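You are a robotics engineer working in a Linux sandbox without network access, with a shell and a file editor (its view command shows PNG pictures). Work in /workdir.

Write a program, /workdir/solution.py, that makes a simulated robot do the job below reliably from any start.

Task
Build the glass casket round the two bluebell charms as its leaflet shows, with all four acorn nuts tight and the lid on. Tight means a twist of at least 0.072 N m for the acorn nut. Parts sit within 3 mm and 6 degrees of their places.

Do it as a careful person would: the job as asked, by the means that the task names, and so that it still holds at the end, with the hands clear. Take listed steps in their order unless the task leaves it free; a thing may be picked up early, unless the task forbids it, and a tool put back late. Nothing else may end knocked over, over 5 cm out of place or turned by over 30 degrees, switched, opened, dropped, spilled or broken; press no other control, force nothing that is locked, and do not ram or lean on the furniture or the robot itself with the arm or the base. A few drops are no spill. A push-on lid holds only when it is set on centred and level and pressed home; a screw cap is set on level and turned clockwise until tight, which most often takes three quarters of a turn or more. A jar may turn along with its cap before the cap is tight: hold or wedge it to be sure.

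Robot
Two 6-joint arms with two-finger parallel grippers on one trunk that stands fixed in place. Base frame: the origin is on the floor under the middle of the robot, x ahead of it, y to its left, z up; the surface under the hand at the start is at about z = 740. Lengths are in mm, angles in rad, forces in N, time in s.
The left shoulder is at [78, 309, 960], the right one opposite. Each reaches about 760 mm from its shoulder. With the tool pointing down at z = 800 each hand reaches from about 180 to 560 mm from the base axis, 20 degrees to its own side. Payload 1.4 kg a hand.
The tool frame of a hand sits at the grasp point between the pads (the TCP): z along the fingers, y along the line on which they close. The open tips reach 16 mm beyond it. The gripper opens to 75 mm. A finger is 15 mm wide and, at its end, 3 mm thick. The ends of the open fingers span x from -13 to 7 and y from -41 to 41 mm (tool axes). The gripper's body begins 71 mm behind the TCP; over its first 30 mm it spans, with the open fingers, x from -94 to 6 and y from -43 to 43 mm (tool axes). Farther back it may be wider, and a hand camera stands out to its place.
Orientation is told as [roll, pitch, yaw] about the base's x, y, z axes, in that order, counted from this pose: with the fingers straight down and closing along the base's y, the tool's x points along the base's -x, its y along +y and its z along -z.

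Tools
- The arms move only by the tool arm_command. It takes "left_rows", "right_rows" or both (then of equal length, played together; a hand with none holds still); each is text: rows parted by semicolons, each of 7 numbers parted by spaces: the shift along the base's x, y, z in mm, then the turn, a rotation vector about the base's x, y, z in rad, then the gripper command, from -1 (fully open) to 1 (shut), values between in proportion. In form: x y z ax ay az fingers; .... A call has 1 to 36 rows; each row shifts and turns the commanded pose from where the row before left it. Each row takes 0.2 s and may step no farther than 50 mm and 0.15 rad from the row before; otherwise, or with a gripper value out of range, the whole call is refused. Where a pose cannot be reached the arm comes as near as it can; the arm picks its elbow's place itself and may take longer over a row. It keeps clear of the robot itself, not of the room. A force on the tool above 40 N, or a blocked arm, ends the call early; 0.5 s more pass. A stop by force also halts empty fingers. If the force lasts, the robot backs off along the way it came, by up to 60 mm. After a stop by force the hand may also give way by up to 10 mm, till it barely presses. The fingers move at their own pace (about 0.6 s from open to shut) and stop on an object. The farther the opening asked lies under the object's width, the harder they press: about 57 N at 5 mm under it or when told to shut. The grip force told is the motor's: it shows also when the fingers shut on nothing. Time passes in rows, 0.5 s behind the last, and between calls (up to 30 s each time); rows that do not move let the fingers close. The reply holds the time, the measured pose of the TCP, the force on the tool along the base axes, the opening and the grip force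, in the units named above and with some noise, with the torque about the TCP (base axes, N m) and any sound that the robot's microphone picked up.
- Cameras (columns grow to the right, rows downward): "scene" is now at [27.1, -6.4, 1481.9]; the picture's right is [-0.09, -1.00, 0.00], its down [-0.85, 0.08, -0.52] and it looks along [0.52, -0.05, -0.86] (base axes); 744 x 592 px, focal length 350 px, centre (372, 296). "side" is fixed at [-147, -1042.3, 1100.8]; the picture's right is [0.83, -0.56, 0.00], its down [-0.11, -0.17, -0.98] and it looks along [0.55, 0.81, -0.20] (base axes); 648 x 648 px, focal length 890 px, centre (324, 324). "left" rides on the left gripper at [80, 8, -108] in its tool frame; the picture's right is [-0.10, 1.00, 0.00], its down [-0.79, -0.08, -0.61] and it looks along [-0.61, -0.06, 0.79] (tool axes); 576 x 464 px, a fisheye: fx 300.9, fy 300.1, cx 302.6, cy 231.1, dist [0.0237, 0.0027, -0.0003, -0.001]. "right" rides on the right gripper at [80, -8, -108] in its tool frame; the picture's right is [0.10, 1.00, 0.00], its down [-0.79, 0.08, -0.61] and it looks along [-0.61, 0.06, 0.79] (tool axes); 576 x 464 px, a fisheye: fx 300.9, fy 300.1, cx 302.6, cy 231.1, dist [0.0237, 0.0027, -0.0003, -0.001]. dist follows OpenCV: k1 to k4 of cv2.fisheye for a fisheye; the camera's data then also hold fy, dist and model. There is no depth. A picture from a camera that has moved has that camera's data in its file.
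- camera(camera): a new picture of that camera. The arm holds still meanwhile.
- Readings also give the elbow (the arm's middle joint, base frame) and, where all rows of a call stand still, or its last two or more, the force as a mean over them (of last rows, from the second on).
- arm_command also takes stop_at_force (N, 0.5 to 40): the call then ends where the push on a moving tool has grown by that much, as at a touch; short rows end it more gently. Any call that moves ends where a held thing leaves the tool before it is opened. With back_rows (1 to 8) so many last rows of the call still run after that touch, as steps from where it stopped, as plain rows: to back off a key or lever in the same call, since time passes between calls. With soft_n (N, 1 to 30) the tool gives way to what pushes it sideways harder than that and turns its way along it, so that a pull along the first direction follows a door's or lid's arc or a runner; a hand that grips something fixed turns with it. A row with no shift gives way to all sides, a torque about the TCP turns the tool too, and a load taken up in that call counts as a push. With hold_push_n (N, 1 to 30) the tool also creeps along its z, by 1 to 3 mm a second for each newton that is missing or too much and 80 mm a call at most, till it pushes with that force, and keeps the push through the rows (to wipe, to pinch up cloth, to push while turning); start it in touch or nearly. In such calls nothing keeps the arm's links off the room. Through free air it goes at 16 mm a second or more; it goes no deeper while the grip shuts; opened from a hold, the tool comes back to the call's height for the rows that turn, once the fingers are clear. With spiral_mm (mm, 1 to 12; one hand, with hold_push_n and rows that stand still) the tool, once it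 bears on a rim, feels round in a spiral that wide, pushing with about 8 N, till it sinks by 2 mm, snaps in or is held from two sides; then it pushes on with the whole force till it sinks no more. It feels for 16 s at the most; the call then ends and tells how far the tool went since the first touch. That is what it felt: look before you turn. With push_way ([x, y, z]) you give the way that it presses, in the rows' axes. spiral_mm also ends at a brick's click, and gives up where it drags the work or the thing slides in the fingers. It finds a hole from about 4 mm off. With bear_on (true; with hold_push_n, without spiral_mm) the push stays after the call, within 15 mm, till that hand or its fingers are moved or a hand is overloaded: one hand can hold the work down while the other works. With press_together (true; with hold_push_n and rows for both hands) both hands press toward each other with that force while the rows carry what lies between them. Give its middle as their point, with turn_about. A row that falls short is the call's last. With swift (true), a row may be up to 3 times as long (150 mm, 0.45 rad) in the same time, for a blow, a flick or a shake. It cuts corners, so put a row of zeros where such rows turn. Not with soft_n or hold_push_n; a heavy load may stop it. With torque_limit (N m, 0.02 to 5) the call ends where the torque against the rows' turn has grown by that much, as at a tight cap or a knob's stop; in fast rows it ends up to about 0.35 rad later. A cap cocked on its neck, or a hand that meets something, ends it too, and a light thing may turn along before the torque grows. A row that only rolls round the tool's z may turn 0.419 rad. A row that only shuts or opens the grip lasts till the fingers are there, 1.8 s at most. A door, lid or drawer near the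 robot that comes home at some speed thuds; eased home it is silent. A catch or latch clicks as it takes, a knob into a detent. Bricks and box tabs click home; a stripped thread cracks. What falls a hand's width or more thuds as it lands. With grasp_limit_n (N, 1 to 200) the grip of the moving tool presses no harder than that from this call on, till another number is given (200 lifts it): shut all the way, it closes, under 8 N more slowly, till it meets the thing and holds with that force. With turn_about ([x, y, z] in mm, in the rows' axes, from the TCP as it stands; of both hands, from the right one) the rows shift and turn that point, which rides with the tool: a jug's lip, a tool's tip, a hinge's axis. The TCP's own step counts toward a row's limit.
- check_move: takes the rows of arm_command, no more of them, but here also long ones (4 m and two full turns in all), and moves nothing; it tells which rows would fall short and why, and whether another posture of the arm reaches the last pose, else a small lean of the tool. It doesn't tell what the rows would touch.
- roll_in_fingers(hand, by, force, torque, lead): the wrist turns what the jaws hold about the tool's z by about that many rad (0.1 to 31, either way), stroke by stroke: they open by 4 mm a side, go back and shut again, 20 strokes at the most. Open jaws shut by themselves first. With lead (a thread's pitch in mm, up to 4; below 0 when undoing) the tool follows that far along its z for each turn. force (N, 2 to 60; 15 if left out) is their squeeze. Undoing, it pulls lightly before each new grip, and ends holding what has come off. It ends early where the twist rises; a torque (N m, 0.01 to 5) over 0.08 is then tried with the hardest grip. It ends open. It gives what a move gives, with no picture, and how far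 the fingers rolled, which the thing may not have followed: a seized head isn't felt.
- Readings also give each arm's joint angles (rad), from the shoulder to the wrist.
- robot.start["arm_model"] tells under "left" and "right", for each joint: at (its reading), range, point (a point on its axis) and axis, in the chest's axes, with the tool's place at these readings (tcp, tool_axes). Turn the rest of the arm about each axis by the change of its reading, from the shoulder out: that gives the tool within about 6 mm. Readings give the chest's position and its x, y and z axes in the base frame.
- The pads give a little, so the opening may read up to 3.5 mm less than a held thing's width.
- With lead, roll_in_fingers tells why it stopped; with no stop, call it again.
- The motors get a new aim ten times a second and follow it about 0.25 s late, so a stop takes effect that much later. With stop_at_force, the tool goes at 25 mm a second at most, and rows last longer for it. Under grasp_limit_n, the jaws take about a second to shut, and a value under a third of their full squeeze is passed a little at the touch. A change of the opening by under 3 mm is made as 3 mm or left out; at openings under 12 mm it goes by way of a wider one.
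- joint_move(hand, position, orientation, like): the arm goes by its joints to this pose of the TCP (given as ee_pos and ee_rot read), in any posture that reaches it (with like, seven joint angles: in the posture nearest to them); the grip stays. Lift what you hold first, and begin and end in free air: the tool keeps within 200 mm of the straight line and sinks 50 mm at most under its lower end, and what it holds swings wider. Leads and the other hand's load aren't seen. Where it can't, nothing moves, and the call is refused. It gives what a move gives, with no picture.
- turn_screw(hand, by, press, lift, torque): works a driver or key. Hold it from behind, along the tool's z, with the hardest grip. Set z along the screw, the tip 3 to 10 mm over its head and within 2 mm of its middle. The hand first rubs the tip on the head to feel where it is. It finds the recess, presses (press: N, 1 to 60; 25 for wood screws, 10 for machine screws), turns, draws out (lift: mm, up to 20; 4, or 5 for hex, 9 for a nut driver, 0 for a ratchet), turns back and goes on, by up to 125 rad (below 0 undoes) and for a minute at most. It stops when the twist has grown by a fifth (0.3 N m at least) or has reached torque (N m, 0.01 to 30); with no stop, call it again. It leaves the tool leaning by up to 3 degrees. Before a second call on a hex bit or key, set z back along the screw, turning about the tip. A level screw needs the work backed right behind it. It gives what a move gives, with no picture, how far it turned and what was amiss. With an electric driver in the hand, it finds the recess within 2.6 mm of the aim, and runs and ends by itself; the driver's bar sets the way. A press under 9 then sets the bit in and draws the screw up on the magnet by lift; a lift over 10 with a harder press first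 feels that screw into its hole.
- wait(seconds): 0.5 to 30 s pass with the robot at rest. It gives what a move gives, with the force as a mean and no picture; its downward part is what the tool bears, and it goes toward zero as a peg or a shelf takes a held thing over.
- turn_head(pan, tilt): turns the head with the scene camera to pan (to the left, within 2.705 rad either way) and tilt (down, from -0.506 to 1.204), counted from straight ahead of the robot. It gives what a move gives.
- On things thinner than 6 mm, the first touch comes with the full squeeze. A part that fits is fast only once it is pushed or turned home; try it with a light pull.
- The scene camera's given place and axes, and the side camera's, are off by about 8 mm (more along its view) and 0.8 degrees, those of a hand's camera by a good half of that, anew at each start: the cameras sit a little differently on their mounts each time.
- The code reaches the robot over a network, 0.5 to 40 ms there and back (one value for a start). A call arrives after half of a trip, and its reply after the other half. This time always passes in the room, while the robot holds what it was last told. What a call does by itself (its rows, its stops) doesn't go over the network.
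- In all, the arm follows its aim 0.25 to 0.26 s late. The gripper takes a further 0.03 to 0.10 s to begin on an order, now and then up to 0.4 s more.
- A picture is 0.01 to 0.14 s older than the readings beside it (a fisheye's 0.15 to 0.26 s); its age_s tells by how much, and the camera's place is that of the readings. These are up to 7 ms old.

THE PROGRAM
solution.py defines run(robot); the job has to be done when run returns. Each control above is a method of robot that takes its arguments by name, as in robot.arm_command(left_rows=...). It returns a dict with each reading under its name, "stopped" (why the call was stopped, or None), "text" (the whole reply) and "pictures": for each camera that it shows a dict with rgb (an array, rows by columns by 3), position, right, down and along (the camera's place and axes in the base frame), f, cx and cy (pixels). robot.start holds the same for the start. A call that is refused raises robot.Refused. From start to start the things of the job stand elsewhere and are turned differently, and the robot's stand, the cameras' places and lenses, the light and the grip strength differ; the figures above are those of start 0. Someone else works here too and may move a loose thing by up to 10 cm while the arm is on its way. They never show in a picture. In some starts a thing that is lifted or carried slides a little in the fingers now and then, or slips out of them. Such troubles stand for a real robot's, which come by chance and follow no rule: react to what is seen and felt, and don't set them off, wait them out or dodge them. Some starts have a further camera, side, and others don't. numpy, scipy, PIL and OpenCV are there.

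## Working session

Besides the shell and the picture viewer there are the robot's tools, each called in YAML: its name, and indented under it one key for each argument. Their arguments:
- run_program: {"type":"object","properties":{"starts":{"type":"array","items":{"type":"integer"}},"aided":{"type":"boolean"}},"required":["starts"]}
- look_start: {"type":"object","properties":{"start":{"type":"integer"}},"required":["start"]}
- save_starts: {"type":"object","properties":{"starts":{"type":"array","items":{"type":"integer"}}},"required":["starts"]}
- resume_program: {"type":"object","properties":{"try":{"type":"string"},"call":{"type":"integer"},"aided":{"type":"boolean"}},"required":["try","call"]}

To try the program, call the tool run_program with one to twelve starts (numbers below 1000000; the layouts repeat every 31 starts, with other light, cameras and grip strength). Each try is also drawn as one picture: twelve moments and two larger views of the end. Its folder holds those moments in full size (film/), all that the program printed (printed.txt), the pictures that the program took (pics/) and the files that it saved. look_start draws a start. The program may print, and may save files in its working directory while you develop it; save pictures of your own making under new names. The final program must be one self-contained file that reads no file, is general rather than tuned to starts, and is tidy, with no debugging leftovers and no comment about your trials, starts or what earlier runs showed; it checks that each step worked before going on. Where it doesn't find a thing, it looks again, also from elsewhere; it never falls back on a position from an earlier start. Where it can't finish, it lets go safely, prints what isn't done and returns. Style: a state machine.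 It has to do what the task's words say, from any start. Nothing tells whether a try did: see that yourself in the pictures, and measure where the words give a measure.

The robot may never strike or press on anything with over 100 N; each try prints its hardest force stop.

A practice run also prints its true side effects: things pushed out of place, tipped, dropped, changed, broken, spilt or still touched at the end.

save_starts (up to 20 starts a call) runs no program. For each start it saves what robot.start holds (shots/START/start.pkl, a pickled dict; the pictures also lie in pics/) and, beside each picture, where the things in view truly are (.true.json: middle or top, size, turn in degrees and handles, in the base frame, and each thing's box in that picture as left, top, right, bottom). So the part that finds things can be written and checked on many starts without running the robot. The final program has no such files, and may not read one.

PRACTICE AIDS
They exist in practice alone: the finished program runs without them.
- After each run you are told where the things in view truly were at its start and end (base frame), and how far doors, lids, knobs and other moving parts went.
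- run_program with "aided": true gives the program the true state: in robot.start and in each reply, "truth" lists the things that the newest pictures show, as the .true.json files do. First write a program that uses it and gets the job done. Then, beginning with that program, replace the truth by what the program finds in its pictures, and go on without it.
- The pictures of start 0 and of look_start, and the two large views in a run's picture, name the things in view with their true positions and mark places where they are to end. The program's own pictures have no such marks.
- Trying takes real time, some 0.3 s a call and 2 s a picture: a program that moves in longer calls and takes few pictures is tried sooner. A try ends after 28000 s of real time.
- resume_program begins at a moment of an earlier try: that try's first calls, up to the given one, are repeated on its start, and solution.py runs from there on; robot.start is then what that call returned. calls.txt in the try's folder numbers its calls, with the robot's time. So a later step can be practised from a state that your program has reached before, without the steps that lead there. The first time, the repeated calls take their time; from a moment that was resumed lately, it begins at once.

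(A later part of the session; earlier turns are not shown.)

```bash
cd /workdir && cat src/k_builder.py
```

```text
# ---------------------------------------------------------------- the job

CUSHION_SEATS = [flat(0, 0, FLOOR, turn) for turn in HALVES]
SLOTS = {"long pane": [flat(0, y, FLOOR, 0) for y in (37, -37)], "short pane": [flat(x, 0, FLOOR, np.pi / 2) for x in (57, -57)]}
RIM_SEATS = [flat(0, 0, POST_TOP, turn) for turn in HALVES]
LID_SEATS = [flat(0, 0, POST_TOP - 2, turn) for turn in HALVES]
BAIL_TIP, PANE_FACE = 35.2, 35.5
FOOTPRINT = np.array(patch(65, 45, 4, 16))
SITE_MARKS = np.c_[np.vstack([STUDS, (0, 37), (0, -37), (57, 0), (-57, 0)]), np.zeros(8)]
# How far from its seat a part may be seen: mm across, mm up, degrees of tilt and of turn. A pane's seat is felt rather than seen.
BOUNDS = {"cushion": (1.8, 1.5, 2, 2.5), "charm": (2, 1.6, 3.5, 4), "long pane": (4, 8, 6, 6), "short pane": (4, 8, 6, 6),
          "rim": (6, 3, 2.5, 5), "lid": (2, 1.8, 2, 2.5)}
SETBACKS_IN_A_ROW, SETBACKS_IN_ALL, IDLE_STEPS = 10, 45, 130


class Builder(Fastener):
    """The states. Each does one piece of the job, checks it, and names the state that follows."""

    def __init__(self, robot):
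        super().__init__(robot)
        self.nuts, self.tight = {}, set()
        self.lost, self.interrupted = [], None
        self.usual_cost, self.bad_sites = np.inf, []
        self.progress = self.setbacks = self.recent_setbacks = self.idle_steps = self.comebacks = 0

    def step(self, state):
        self.attempt = None
        try:
            following = getattr(self, state)()
        except Exception as trouble:
            print("%s: %s" % (state, trouble))
            say(*[] if isinstance(trouble, Trouble) else [print(traceback.format_exc()[-900:])])
            self.note_setback(state, trouble)
            following = "recover"
        self.idle_steps += 1
        progress = sum(thing.seated for thing in self.scene.things) + len(self.tight)
        if progress > self.progress:
            self.progress, self.recent_setbacks, self.idle_steps = progress, 0, 0
        if following is None or state == "give_up":
            return None
        if self.recent_setbacks > SETBACKS_IN_A_ROW or self.setbacks > SETBACKS_IN_ALL or self.idle_steps > IDLE_STEPS:
            return "give_up"
        return "bring_back" if following in ("fit_charms", "fit_panes", "fit_nuts", "tighten_nuts") and self.astray() else following

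    def note_setback(self, state, trouble):
        self.setbacks, self.recent_setbacks = self.setbacks + 1, self.recent_setbacks + 1
        if isinstance(trouble, Lost) and trouble.thing not in self.lost:
            self.lost.append(trouble.thing)
        if isinstance(trouble, Astray):
            self.bad_sites.append(self.base.pose)
        if self.attempt is not None:
            thing, chosen = self.attempt
            thing.failures.append((chosen.arm, chosen.grip))
        if state != "recover":
            self.interrupted = state

    def unseated(self, *kinds):
        return [thing for thing in self.scene.all(*kinds) if not thing.seated]

    def survey(self):
        self.take_stock()
        self.calibrate_arms()
        return "find_parts"

    def find_parts(self):
        if self.missing():
            self.search_table((self.scene.all("nut board") + [self.base])[0].place)
        return "place_base"

    def site_cost(self, T):
        """What speaks against a pose of the casket: each stud needs an upright hand, and both arms must get at it."""
        points = apply(T, SITE_MARKS)[:, :2]
        studs = np.min([norm(points[:4] - shoulder(side)[:2], axis=1) for side in (1, -1)], axis=0)
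        if studs.max() > 490:
            return np.inf
        pane_arm, rim_arm = (self.nearest_arm(self.scene.one(kind).place) for kind in ("rack", "rim"))
        slots = norm(points[4:] - shoulder(pane_arm.side)[:2], axis=1)
        over = np.r_[studs - 415, (studs - 460) * 3, (slots - 450) * 0.6, (rim_arm.distance(T[:3, 3]) - 470) * 0.6, (290 - points[:4, 0]) * 1.5]
        edge = self.scene.inside(apply(T, np.c_[CORNERS * (65, 45), np.zeros(4)])).min()
        # The arms get in each other's way unless the casket stands across the robot's midline.
        ahead, aside, askew = T[0, 3], abs(T[1, 3]), wrap(heading(T) - np.pi / 2, np.pi) / DEG
        crossing = (aside / 25) ** 2 + (askew / 12) ** 2 + max(aside + 1.1 * (ahead - 370) - 100, 0) ** 2 / 10
        tried = sum(norm((T - bad)[:2, 3]) < 25 and abs(wrap(heading(T) - heading(bad), np.pi)) < 0.2 for bad in self.bad_sites)
        return (np.maximum(over, 0) ** 2).sum() / 150 + crossing + max(20 - edge, 0) / 2 + max(6 - edge, 0) ** 2 + 30 * tried

    def sites(self):
        """Poses for the casket with their costs, the best first. None is turned from its present pose by over a quarter."""
        now = heading(self.base.pose)
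        poses = [flat(x, y, TABLE, now + wrap(yaw - now, np.pi))
                 for x, y, yaw in itertools.product(range(280, 471, 10), range(-160, 161, 10), np.arange(12) * np.pi / 12)]
        return sorted(((T, self.site_cost(T)) for T in poses), key=lambda site: site[1])

    def choose_site(self):
        loose, rack = self.unseated("cushion", "lid", *SMALL), self.scene.one("rack")
        chosen, least = None, np.inf
        for T, cost in self.sites():
            if cost >= least:
                break
            points = apply(T, FOOTPRINT)
            room = self.scene.clearance(points, [self.base, *self.base.parts, *loose], table=False)
            if room > 4:
                cost += max(25 - room, 0) / 3 + max(60 - rack.distance(points).min(), 0) / 6
                cost += sum(4 for thing in loose if thing.distance(points).min() < 20)
                chosen, least = (T, cost) if cost < least else (chosen, least)
        if chosen is None:
            raise Trouble("no room to build the casket")
        say('site', show(chosen), least)
        return Thing("base", chosen)

    def place_base(self):
        self.site = self.site or self.choose_site()
        miss = between(self.base.pose, self.site.pose)
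        if norm(miss[:2]) < 10 and abs(wrap(miss[5], np.pi)) < 0.12:
            self.site, self.usual_cost = None, self.site_cost(self.base.pose)
            return "fit_cushion"
        points = apply(self.site.pose, FOOTPRINT)
        in_the_way = [thing for thing in self.unseated("cushion", "lid", *SMALL) if self.carrier(thing) is None and thing.distance(points).min() < 20]
        if in_the_way:
            self.put_aside(in_the_way[0])
            return "place_base"
        chosen = plan(self, self.base, [(self.site.pose @ pose(rz(turn)), 0) for turn in HALVES])
        if chosen is None:
            self.free(self.base)
            return "place_base"
        self.shift_to(self.base, chosen)
        self.look_again(chosen.arm, self.base)
        return "place_base"

    def astray(self):
        """Whether the casket has been moved to a much worse place, and is in a state to be carried or slid."""
        movable = not self.unseated("rim") or not any(part.kind in PANES for part in self.base.parts)
        return movable and self.comebacks < 4 and len(self.tight) < 4 and self.site_cost(self.base.pose) > self.usual_cost + 8

    def bring_back(self):
        self.comebacks += 1
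        if self.unseated("rim"):
            return "place_base"
        loose, now = self.unseated("lid", "nut"), self.site_cost(self.base.pose)
        sites = [(T, cost + min(self.slide_cost(self.base, T), self.slide_cost(self.base, T, loose) + 6))
                 for T, cost in self.sites()[:250] if cost < now - 3]
        chosen = plan(self, self.base, sites, casket_grips())
        if chosen is None:
            self.usual_cost = now
            return "fit_nuts"
        self.site = Thing("base", chosen.target)
        for thing in loose:
            if self.slide_cost(self.base, chosen.target, set(self.scene.things) - {thing}) == np.inf:
                self.put_aside(thing)
        self.site = None
        self.drag(self.base, chosen)
        self.usual_cost = max(self.usual_cost, self.site_cost(chosen.target))
        return "fit_nuts"

    def seat_of(self, chosen):
        return inv(self.base.pose) @ chosen.target

    def leave(self, arm, seat, opening):
        """Lets go of a part in the casket, and looks at it."""
        thing = arm.held
        self.base.parts[thing] = thing.seat = seat
        thing.doubtful = True
        release(arm, opening, 50)
        self.base.put(self.base.pose)
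        self.judge(arm, thing)

    def judge(self, arm, thing):
        """A part counts as seated if it is seen within its bounds, which widen a little with each miss."""
        thing.seated = False
        found = self.inspect(arm, thing)
        thing.doubtful = False
        miss, misses = between(thing.seat, found), min(thing.misses, 2)
        offsets = np.array([norm(miss[:2]), miss[2], norm(miss[3:5]) / DEG, abs(miss[5]) / DEG])
        thing.seated = (offsets < np.array(BOUNDS[thing.kind]) * (1 + 0.2 * misses)).all()
        if thing.kind == "charm":
            thing.seated &= abs(apply(found, (BAIL_TIP, 0, 0))[1]) < PANE_FACE + 0.5 + 0.3 * misses
        if not thing.seated or thing.kind in ("cushion", "charm"):
            self.base.parts[thing] = found
            self.base.put(self.base.pose)
        if not thing.seated:
            thing.misses += 1
            raise Trouble("the %s is not in its place" % thing.kind)

    def check_parts(self):
        """After a setback, looks at the parts in the casket that have not been seen to sit well since."""
        for thing in [part for part in self.base.parts if part.doubtful]:
            arm = self.nearest_arm(thing.place)
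            arm.grip = -1.0
            arm.travel(arm.viewpoint(thing.middle, 0.65, distance=70))
            self.judge(arm, thing)
        return "fit_cushion"

    def fit_cushion(self):
        for cushion in self.unseated("cushion"):
            chosen = self.plan_for(cushion, CUSHION_SEATS)
            seat, arm = self.seat_of(chosen), self.fetch(cushion, chosen)
            self.line_up(arm, seat, 3.5, 0.6)
            self.leave(arm, seat, 66)
        return "fit_charms"

    def charm_seats(self):
        """The free recesses. Both bails point the same way across the casket, and keep clear of the panes."""
        cushion, seats = self.base.parts[self.scene.one("cushion")], []
        for x, y, _ in apply(cushion, [(RECESS, 0, 0), (-RECESS, 0, 0)]):
            seats += [flat(x, np.clip(-0.7 * way, y - 0.45, y + 0.45), FLOOR + RECESS_FLOOR, way * np.pi / 2)
                      for way in (1, -1) if way * cushion[1, 3] < 0.6]
        for taken in (self.base.parts[charm] for charm in self.scene.all("charm") if charm.seated):
            seats = [seat for seat in seats if seat[0, 3] * taken[0, 3] < 0 < seat[1, 0] * taken[1, 0]]
        return seats

    def fit_charms(self):
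        charms = self.unseated("charm")
        if not charms:
            return "fit_panes"
        charm = min(charms, key=lambda charm: (norm((charm.place - self.base.place)[:2]) > 60, pick_cost(self, charm)))
        chosen = self.plan_for(charm, self.charm_seats())
        seat, arm = self.seat_of(chosen), self.fetch(charm, chosen)
        self.line_up(arm, seat, 3.8, 0.6)
        self.leave(arm, seat, 40)
        return "fit_charms"

    def free_slots(self, kind):
        taken = [self.base.parts[pane][:3, 3] for pane in self.scene.all(kind) if pane.seated]
        return [slot for slot in SLOTS[kind] if all(norm(slot[:3, 3] - place) > 5 for place in taken)]

    def faces_bails(self, slot):
        return any(slot[1, 3] * seat[1, 0] > 30 for part, seat in self.base.parts.items() if part.kind == "charm")

    def fit_panes(self):
        """The pane next to the bails goes in first, before anything can jolt a charm into its way."""
        rack, panes = self.scene.one("rack"), self.unseated(*SLOTS)
        if not panes:
            return "return_rack"
        plans = [(plan(self, pane, [(self.base.pose @ slot @ pose(rz(turn)), 0) for turn in HALVES], end_cost=seating_cost), pane, slot)
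                 for pane in [pane for pane in panes if pane in self.base.parts] or panes for slot in self.free_slots(pane.kind)]
        chosen, pane, _ = min(plans, key=lambda entry: np.inf if entry[0] is None else entry[0].cost - 15 * self.faces_bails(entry[2]))
        if chosen is None or chosen.cost > 30 and pane in rack.parts:
            sliding = self.plan_rack() if pane in rack.parts else None
            if sliding is not None or chosen is None:
                self.drag(rack, sliding)
                return "fit_panes"
        seat, arm = self.seat_of(chosen), self.fetch(pane, chosen)
        self.insert(arm, seat, POST_TOP - FLOOR, 0.5)
        self.leave(arm, seat, 12)
        return "fit_panes"

    def return_rack(self):
        if self.rack_home is None:
            return "gather_nuts"
        away = between(self.rack_home, self.scene.one("rack").pose)
        chosen = self.plan_rack_home() if norm(away[:2]) > 38 or abs(away[5]) > 22 * DEG else None
        if chosen is None:
            return "gather_nuts"
        self.drag(self.scene.one("rack"), chosen)
        return "return_rack"

    def gather_nuts(self):
        """Brings far nuts near while the rim is still there to rake with."""
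        for nut in self.unseated("nut") if self.unseated("rim") else ():
            if pick_cost(self, nut) > 12:
                if not nut.studied:
                    self.study(nut)
                chosen = self.uprighting(nut, self.arms) or plan(self, nut, self.resting_poses(nut))
                if chosen is None or chosen.cost > 40 + 30 * self.recent_setbacks:
                    self.free(nut)
                else:
                    self.shift_to(nut, chosen)
                    self.study(nut)
                return "gather_nuts"
        return "fit_rim"

    def fit_rim(self):
        for rim in self.unseated("rim"):
            chosen = self.plan_for(rim, RIM_SEATS)
            seat, arm = self.seat_of(chosen), self.fetch(rim, chosen)
            self.insert(arm, seat, STUD_TOP - POST_TOP, 0.6)
            self.leave(arm, seat, 24)
        return "fit_nuts"

    def fit_nuts(self):
        for k, nut in self.nuts.items():
            if nut not in self.tight:
                self.run_down(nut, STUDS[k])
        free = [k for k in range(4) if k not in self.nuts]
        if not free:
            return "tighten_nuts"
        k, nut = min(itertools.product(free, self.unseated("nut")),
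                     key=lambda pair: self.stud_arm(STUDS[pair[0]]).distance(pair[1].middle))
        self.start_nut(self.fetch(nut, self.plan_nut(nut, STUDS[k])), STUDS[k])
        self.nuts[k], nut.seated = nut, True
        return "fit_nuts"

    def tighten_nuts(self):
        for k in (0, 2, 1, 3):
            if self.nuts[k] not in self.tight:
                self.tighten(self.nuts[k], STUDS[k])
                self.tight.add(self.nuts[k])
        return "fit_lid"

    def fit_lid(self):
        for lid in self.unseated("lid"):
            chosen = self.plan_for(lid, LID_SEATS)
            seat, arm = self.seat_of(chosen), self.fetch(lid, chosen)
            self.insert(arm, seat, 6, 0.6, 22)
            self.leave(arm, seat, 34)
        return "finish"

    def finish(self):
        for arm in self.arms:
            arm.grip = -1.0
            arm.park()
        return None

    def clear_hands(self):
        for arm in self.arms:
            if arm.busy or arm.room(arm.pose) < 10:
                if arm.held is None and arm.gap > 3:
                    arm.open_to(max(arm.gap, 26))
                arm.rise(40)
            arm.busy = False
        for arm in self.arms:
            if arm.held is not None:
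                arm.returns += 1
                if arm.returns < 3:
                    self.put_back(arm)
                else:
                    self.lost.append(arm.held)
                    self.let_go(arm)

    def forget(self, thing):
        """Takes a charm or nut out of the scene, to be sought anew."""
        self.scene.things.remove(thing)
        self.forgotten.append(thing)
        self.base.parts.pop(thing, None)
        self.nuts = {k: nut for k, nut in self.nuts.items() if nut is not thing}

    def find_pane(self, pane):
        """Looks whether a pane has dropped into one of the casket's slots or back into its groove."""
        rack = self.scene.one("rack")
        for holder, seats in ((self.base, SLOTS[pane.kind]), (rack, [rack.parts.get(pane, pane.groove)])):
            holder.parts.pop(pane, None)
            for seat in seats:
                if all(norm((seat - other)[:3, 3]) > 5 for other in holder.parts.values()):
                    T = holder.pose @ seat
                    view = self.look_at(T[:3, 3] + 25 * UP, wrap(heading(T) + np.pi / 2 - self.nearest_arm(T[:3, 3]).azimuth(T[:3, 3]), np.pi), 70)
                    sight(self, view, holder)
                    fit = best(refine([view], pane.shape, holder.pose @ seat @ shift(x), (6, 0.5, 0.5, 0.05, 0.005, 0.005), axes=T[:3, :3])
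                               for x in (range(-18, 19, 6) if holder is rack else [0]))
                    say('   pane', holder.kind, fit.score, dif(T, fit.pose))
                    if fit.score > 0.4:
                        holder.parts[pane] = inv(holder.pose) @ fit.pose
                        return holder.put(holder.pose)
        raise Lost(pane, "is not found")

    def recover(self):
        """Gets the hands free and clear, and finds again what was lost."""
        self.clear_hands()
        near = self.base.place
        while self.lost:
            thing = self.lost[-1]
            if thing.kind in SMALL and thing in self.scene.things:
                self.forget(thing)
                near = thing.middle
            elif thing.kind in PANES:
                self.find_pane(thing)
            elif thing.kind in LARGE:
                self.base.parts.pop(thing, None)
                self.find_again(thing)
            self.lost.pop()
        if self.interrupted != "survey" and self.missing():
            self.search_table(near, self.interrupted != "find_parts")
        if self.interrupted == "fit_panes" and any(map(self.faces_bails, self.free_slots("long pane"))):
            for charm in self.scene.all("charm"):
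                charm.doubtful, charm.misses = charm.seated or charm.doubtful, 2
        return self.interrupted if self.interrupted in ("survey", "find_parts", "place_base", "finish") else "check_parts"

    def give_up(self):
        lacking = [thing.kind for thing in self.unseated("cushion", "charm", *SLOTS, "rim", "nut", "lid")] + self.missing()
        print("Not done. Not in place: %s. Nuts tight: %d of 4." % (", ".join(lacking) or "nothing", len(self.tight)))
        for _ in range(4):
            with contextlib.suppress(Trouble):
                self.clear_hands()
                return self.finish()


def run(robot):
    builder, state = Builder(robot), "survey"
    while state is not None:
        state = builder.step(state)
```

```bash
cd /workdir && cat src/h_worker.py
```

```text
# ---------------------------------------------------------------- fetching and seating parts

RADIUS = {"charm": 36, "nut": 22}


class Worker(Surveyor):
    """Handles single parts, looking before each grasp and each fit."""

    site = attempt = None

    def confirm(self, view, thing):
        """Corrects a part's pose by a look from just above it. Tells how far off it was."""
        before, carrier = thing.pose, self.carrier(thing)
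        if carrier is not None:
            if not sight(self, view, carrier) and not sight(self, view, carrier, within=110):
                raise Lost(carrier)
            spread = (2, 0.3, 0.05, 0.01, 0.002, 0.005) if thing.kind in PANES else (1, 1, 0.3, 0.01, 0.01, 0.02)
            fit = refine([view.brass(400) if thing.kind == "charm" else view], thing.shape, thing.pose, spread, 4, axes=thing.pose[:3, :3])
            say('   confirm', thing.kind, fit.score, dif(thing.pose, fit.pose))
            thing.pose, found = fit.pose, fit.score > 0.18
        elif thing.kind == "nut":
            found = self.confirm_nut(view, thing)
        elif thing.kind == "charm":
            view = view.lit(thing.place)
            starts = slide(view, thing.shape, [thing.pose], span_of(view, thing.middle, 6))
            fit = best(refine([view], thing.shape, T, (3, 3, 1, 0.002, 0.002, 0.03), 4, thing.pose) for T in starts)
            say('   confirm charm', fit.score, fit.pose is not None and dif(thing.pose, fit.pose))
            found = fit.score > 0.18
            thing.pose = fit.pose if found else thing.pose
        elif rests(thing.kind, thing.pose):
            found = sight(self, view, thing, 25)
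        else:
            fit = search(view, thing.shape, thing.pose, 25)
            found = fit.score > 0.25
            thing.put(fit.pose if found else thing.pose)
        if not found:
            raise Lost(thing)
        return norm(thing.place - before[:3, 3])

    def confirm_nut(self, view, nut):
        match, move = outline_match(view.brass(), nut.pose, span_of(view, nut.middle, 6))
        line = view.ray(view.pixel(nut.middle) + move) @ view.pose[:3, :3].T
        miss = np.cross(line, np.cross(view.pose[:3, 3] - nut.middle, line))
        say('   confirm nut', match, miss)
        if match < 0.35:
            return False
        nut.views = nut.views + [view]
        fit = fit_nut(self.scene, nut.views, nut.middle, 7, stands(nut))
        say('   refit nut', fit.score, dif(nut.pose, fit.pose))
        if fit.pose[:3, 2] @ nut.pose[:3, 2] < 0.9:
            nut.pose = fit.pose
            raise Trouble("a nut lies otherwise than it seemed to")
        nut.pose = shift(*miss[:2]) @ nut.pose
        return True

    def take_hold(self, thing, plan):
        arm, grip = plan.arm, plan.grip
        say('take', thing.kind, arm.name, 'tilt', round(grip.tilt / DEG), 'cost', plan.cost, show(thing.pose), '->', show(plan.target))
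        arm.grip, self.attempt = 1 - grip.opening / 37.5, (thing, plan)
        for _ in range(3):
            arm.travel(above(arm, thing.pose @ grip.pose, {"nut": 28, "charm": 28, "rack": 60}.get(thing.kind, 42)))
            if self.confirm(arm.look(), thing) < 8:
                break
        if arm.spare(thing.pose @ grip.pose) < 3:
            raise Trouble("the %s is out of reach" % thing.kind)
        grasp(arm, thing, grip)
        arm.plan, arm.origin, arm.sliding, arm.returns = plan, thing.pose, False, 0
        return arm

    def fetch(self, thing, plan):
        """Picks a part up the way that the plan says, and lifts it clear."""
        arm, carrier = self.take_hold(thing, plan), self.carrier(thing)
        if carrier is not None:
            seat, carrier.anchor = carrier.parts.pop(thing), None
            if carrier.kind == "rack":
                thing.groove = seat
        if thing.kind == "charm" or stands(thing):
            self.measure_hold(arm)
        arm.rise(30)
        return arm

    def measure_hold(self, arm):
        """Looks where a charm or nut has come to sit between the pads, while its height is still known."""
        arm.send([], hold=1)
        thing, view = arm.held, arm.look()
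        T = arm.pose @ arm.hold
        fit = refine([view.brass(400) if thing.kind == "charm" else view], thing.shape, T, (2, 0.3, 0.1, 0.005, 0.005, 0.04), 6,
                     axes=rz(heading(arm.pose @ pose(DOWN))))
        say('   gripped', thing.kind, fit.score, fit.count, dif(arm.hold, inv(arm.pose) @ fit.pose))
        if fit.score > 0.2:
            arm.hold = inv(arm.pose) @ fit.pose

    def check_hold(self, arm, view, loose=1.0):
        """Corrects the pose of the held part, which may have slid down or swung between the pads."""
        thing, T = arm.held, arm.pose @ arm.hold
        if thing.kind in (*PANES, "nut"):
            return
        spread, axes = np.array((3, 1, 3, 0.03, 0.05, 0.02)) * loose, arm.pose[:3, :3]
        if thing.kind == "charm":
            view, spread, axes = view.brass(400), (0.3, 0.2, 0.5, 0.005, 0.02, 0.01), rz(heading(arm.pose @ pose(DOWN)))
        elif facing(view, T) < 0.35:
            spread = spread / 5
        fit, pads = refine([view], thing.shape, T, spread, 6, axes=axes), arm.pose @ shift(1, 0, 13)
        starts = [shift(z=-drop) @ pads @ pose(ry(swing)) @ inv(pads) @ T
                  for drop in np.arange(0, 9, 1.5) for swing in np.arange(-24, 25, 3) * DEG]
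        starts = [start for start in starts if facing(view, start) > 0.05]
        rivals = [refine([view], thing.shape, start, spread, 6, axes=axes) for start in slide(view, thing.shape, starts, 1)[:8]]
        rival = best(rival for rival in rivals if facing(view, rival.pose) > 0.04)
        say('   hold', thing.kind, fit.score, fit.count, dif(arm.hold, inv(arm.pose) @ fit.pose), rival.score, rival.count, rival.pose is not None and dif(fit.pose, rival.pose))
        if rival.score > fit.score + 0.07 and rival.score * rival.count > 1.1 * fit.score * fit.count:
            fit = rival
        if fit.score > 0.2 and (fit is rival or thing.kind != "charm"):
            arm.hold = inv(arm.pose) @ fit.pose

    def set_down(self, arm, target):
        """Sets the held part on the table or its board."""
        thing = arm.held
        arm.travel(above(arm, target @ inv(arm.hold), 25))
        if thing.kind not in SMALL:
            self.check_hold(arm, arm.look(), 1 + (thing.kind == "rim"))
            if arm.spare(target @ inv(arm.hold)) < 5 or arm.room(target @ inv(arm.hold), table=False) < -3:
                arm.hold = inv(arm.plan.grip.pose)
            arm.settle(above(arm, target @ inv(arm.hold), 10), (1.5, 1.5, 4), 1.5 * DEG, 3)
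        press_down(arm, target @ inv(arm.hold), 0)
        say('   down', dif(target, arm.pose @ arm.hold))
        release(arm, arm.plan.grip.opening)
        if thing.kind != "nut" or stands(thing):
            thing.put(flat(*thing.place[:2], target[2, 3] if thing.kind == "rim" else TABLE, heading(thing.pose)))
        thing.studied = False

    def look_again(self, arm, thing):
        """Finds a large part that the hand has just let go of."""
        arm.send([], hold=1)
        view = arm.look()
        if not sight(self, view, thing, 25) and not sight(self, view, thing, within=60, turn=0.5):
            raise Lost(thing)

    def shift_to(self, thing, chosen):
        if chosen is None:
            raise Trouble("no way to move the " + thing.kind)
        self.set_down(self.fetch(thing, chosen), chosen.target)

    def peek(self, arm, hover):
        """Finds the casket from beside a pose in which the held part would hide it."""
        aside = [arm.within_reach(shift(*side * unit(hover[:2, 1]), rise) @ hover) for rise in (15, 45) for side in (90, -90)]
        for T in sorted(aside, key=lambda T: 1000 * (arm.spare(T) < 8 or arm.room(T) < 12) + 10 * T[2, 3] + arm.distance(T[:3, 3]))[:2]:
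            arm.travel(T)
            view = arm.look()
            self.check_hold(arm, view)
            if sight(self, view, self.base, 12, 0.25) or sight(self, view, self.base, within=110, turn=0.8):
                return
        raise Lost(self.base)

    def line_up(self, arm, seat, height, within, holder=None):
        """Brings the held part to that height over its seat in the casket, by looks. Gives the hand's pose at the seat."""
        holder, hides, clear = holder or self.base, arm.held.kind in COVERS, STUD_TOP + 3 - seat[2, 3]
        hover = max(height + 16, clear + 3)

        def goal(z):
            return shift(z=z) @ holder.pose @ seat @ inv(arm.hold)

        if hides:
            self.peek(arm, goal(hover))
        arm.travel(above(arm, goal(0), hover))
        for k in range(6):
            view = arm.look()
            self.check_hold(arm, view)
            if k == 0 and arm.held.kind in PANES:
                say('   offset', pane_offset(view, arm.held))
                arm.hold = arm.hold @ shift(pane_offset(view, arm.held))
            if not sight(self, view, holder, 5 if k or hides else 12, 0.25) and not hides:
                raise Lost(holder)
            miss = between(arm.pose @ arm.hold, goal(height) @ arm.hold)
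            say('   miss', miss[:3], miss[3:] / DEG)
            if k and norm(miss[:2]) < within * (0.9 + 0.1 * k) and abs(miss[5]) < within / 60 and abs(miss[2]) < 2.5:
                break
            if arm.spare(goal(0)) < 2:
                raise Trouble("the %s cannot be seated as it is held" % arm.held.kind)
            if k == 0:
                if height < clear - 3:
                    arm.settle(goal(clear + 1), (within, within, 2.5), 0.8 * DEG, 5)
                arm.glide(goal(height + 1), pace=6, hold=1)
            arm.settle(goal(height), (0.6 * within, 0.6 * within, 1.5), within / 90, 8)
            if arm.push > 10 and arm.pose[2, 3] > goal(height + 2)[2, 3]:
                # It bears on something, so it hangs lower in the fingers than it seemed to.
                height = arm.pose[2, 3] - goal(0)[2, 3] + 3
                say('   bears', height)
                arm.rise(5, 4)
            arm.send([], hold=1)
        holder.anchor = None
        return goal(0)

    def insert(self, arm, seat, entry, within, press=3.0, holder=None):
        """Slides the held part to its seat. `entry` is how far above it the part begins to go in."""
        for attempt in range(3):
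            goal = self.line_up(arm, seat, entry + 3 + 3 * attempt, within, holder)
            inside = shift(z=entry - (3 if entry < 20 else 6.5)) @ goal
            short = press_down(arm, inside, 1, beyond=1)
            say('   entry', short, dif(inside, arm.pose))
            for radius in (3.5, 5.0):
                if short > 0.5:
                    wiggle(arm, radius)
                    short = press_down(arm, inside, 2, beyond=1, follow=False)
                    say('   wiggle', short, dif(inside, arm.pose))
            if short <= 0.5:
                short = press_down(arm, goal, press)
                say('   end', short, dif(goal, arm.pose))
                if short < np.clip(entry / 3.5, 2, 4):
                    return arm.relax(9)
            arm.rise(entry + 14 + goal[2, 3] - arm.pose[2, 3], 6)
        raise Trouble("the %s does not go to its seat" % arm.held.kind)

    def inspect(self, arm, thing):
        """From above a part in the casket, and then from the side, looks how it sits. Gives its pose in the casket."""
        arm.send([], hold=1)
        views, roll = [], wrap(heading(arm.pose @ pose(DOWN)) - arm.azimuth(thing.place))
        for turn in (None, roll - 1.3 * np.sign(roll), roll / 2, -roll / 2):
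            if turn is not None:
                arm.travel(arm.viewpoint(thing.middle, turn, distance=70))
            view = arm.look()
            # The rim hides too much of the base for that to be found.
            if thing.kind == "rim" or sight(self, view, self.base, 12, 0.25) or sight(self, view, self.base, within=60):
                views.append(view)
            if len(views) == 2:
                break
        if not views:
            raise Lost(self.base)
        for view in views if thing.kind != "rim" else ():
            register(view, self.base)
        if thing.kind in PANES:
            spread, starts = (1, 1, 3, 0.02, 0.02, 0.005), [shift(z=z) @ thing.pose for z in range(0, 46, 3)]
        else:
            views = [view.lit(thing.place) for view in views]
            spread, starts = (3, 3, 2, 0.05, 0.05, 0.08), [thing.pose] + slide(views[0], thing.shape, [thing.pose], 16, True)
        fits = [refine(views, thing.shape, T, spread, 6) for T in starts]
        fit = best(fits) if best(fits).score > fits[0].score + 0.03 else fits[0]
        say('   inspect', thing.kind, fit.score, fit.count, dif(self.base.parts[thing], inv(self.base.pose) @ fit.pose))
        if fit.score < 0.18:
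            del self.base.parts[thing]
            raise Lost(thing)
        return inv(self.base.pose) @ fit.pose

    def let_go(self, arm):
        """Lowers what the hand holds until it bears on something, and opens the hand."""
        drop = next((z for z in range(0, 300, 2) if arm.room(shift(z=-z) @ arm.pose) < 0), 0)
        press_down(arm, shift(z=-drop) @ arm.pose, 0)
        release(arm, arm.plan.grip.opening, 60)

    def put_back(self, arm):
        """Returns the held part to where it can lie."""
        thing = arm.held
        if thing.kind in PANES:
            rack = self.scene.one("rack")
            self.insert(arm, thing.groove, 12, 0.9, 1, rack)
            release(arm, 14)
            rack.parts[thing] = thing.groove
        elif arm.sliding:
            release(arm, arm.plan.grip.opening, 60)
        elif thing is self.base or thing.kind == "rim" and rests("rim", arm.origin):
            self.set_down(arm, arm.origin)
        else:
            poses = [T for T, _ in self.resting_poses(thing) if reach_cost(arm, T @ inv(arm.hold)) < 5 and arm.room(T @ inv(arm.hold), table=False) > 5]
            if not poses:
                raise Trouble("no place to put the %s down" % thing.kind)
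            self.set_down(arm, poses[0])

    def spots(self, thing, count=24, arms=None, yaw=0.0):
        """Poses at free places on the table that lie well for the arms, with what speaks against each."""
        casket = self.site or self.base
        free = np.minimum(self.scene.free_around(GRID, [thing]), casket.distance(np.c_[GRID, np.full(len(GRID), TABLE + 4)]) - 25)
        if thing.kind in SMALL:
            free -= RADIUS[thing.kind]
        else:
            outline = apply(flat(0, 0, 0, yaw), frame(*thing.solids[:, 1, :2].max(0), 0, 16))[:, :2]
            cells = (GRID[:, None] + outline - GRID[0]) / GRID_PITCH
            chart = free.reshape(-1, int(np.ptp(GRID[:, 1]) / GRID_PITCH) + 1)
            free = np.minimum(free, map_coordinates(chart, cells.T, order=1).min(0) - 4)
        near = np.min([norm(GRID - shoulder(arm.side)[:2], axis=1) for arm in arms or self.arms], axis=0)
        far = np.max([norm(GRID - shoulder(arm.side)[:2], axis=1) for arm in self.arms], axis=0)
        cost = (np.maximum(near - 380, 0) + np.maximum(260 - near, 0)) / 25 + np.maximum(far - 400, 0) / 150
        cost += np.maximum(20 - free, 0) / 5 + np.maximum(70 - self.scene.inside(GRID), 0) / 12 * (thing.kind == "nut")
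        cost[free < 0] = np.inf
        found = []
        for _ in range(count):
            i = cost.argmin()
            if cost[i] < np.inf:
                found.append((flat(*GRID[i], TABLE, yaw), cost[i]))
                cost[norm(GRID - GRID[i], axis=1) < 30] = np.inf
        return found

    def resting_poses(self, thing, ways=None, arms=None):
        """Other poses on the table, with their costs; with `ways`, those from which one of these leads on."""
        yaws = np.arange(12) * np.pi / 6
        if thing.kind not in SMALL:
            poses = [(T @ pose(rz(turn)), cost) for yaw in yaws[:6] + heading(self.scene.one("rim board").pose)
                     for T, cost in self.spots(thing, 16, arms, yaw) for turn in HALVES]
        elif thing.kind == "nut" and not stands(thing):
            poses = [(lying(T[:2, 3], yaw, TABLE), cost) for T, cost in self.spots(thing, arms=arms) for yaw in yaws]
        else:
            poses = [(T @ pose(rz(yaw)), cost) for T, cost in self.spots(thing, arms=arms) for yaw in yaws]
        poses = [(T, cost + (0 if ways is None else onward_cost(ways, T)) + 10 * (norm(T[:3, 3] - thing.place) < 25)) for T, cost in poses]
        return sorted((entry for entry in poses if entry[1] < np.inf), key=lambda entry: entry[1])

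    def put_aside(self, thing):
        if thing.kind in SMALL and not thing.studied:
            self.study(thing)
        self.shift_to(thing, plan(self, thing, self.resting_poses(thing)))

    def plan_for(self, thing, seats):
        """A plan that takes a part to one of its seats in the casket, if need be after laying it down elsewhere."""
        targets = [(self.base.pose @ seat, 0) for seat in seats]
        for k in range(4):
            if thing.kind in SMALL and not thing.studied and self.carrier(thing) is None:
                self.study(thing)
            choices = seating_grips(thing)
            chosen = plan(self, thing, targets, choices, end_cost=seating_cost)
            if chosen is not None and (chosen.cost < 20 + 10 * k or self.carrier(thing) is not None):
                return chosen
            staging = plan(self, thing, self.resting_poses(thing, endings(self, thing, targets, choices)))
            if staging is not None:
                self.shift_to(thing, staging)
            elif chosen is not None:
                return chosen
            else:
                self.free(thing)
        raise Trouble("no way to bring the %s to its seat" % thing.kind)
```

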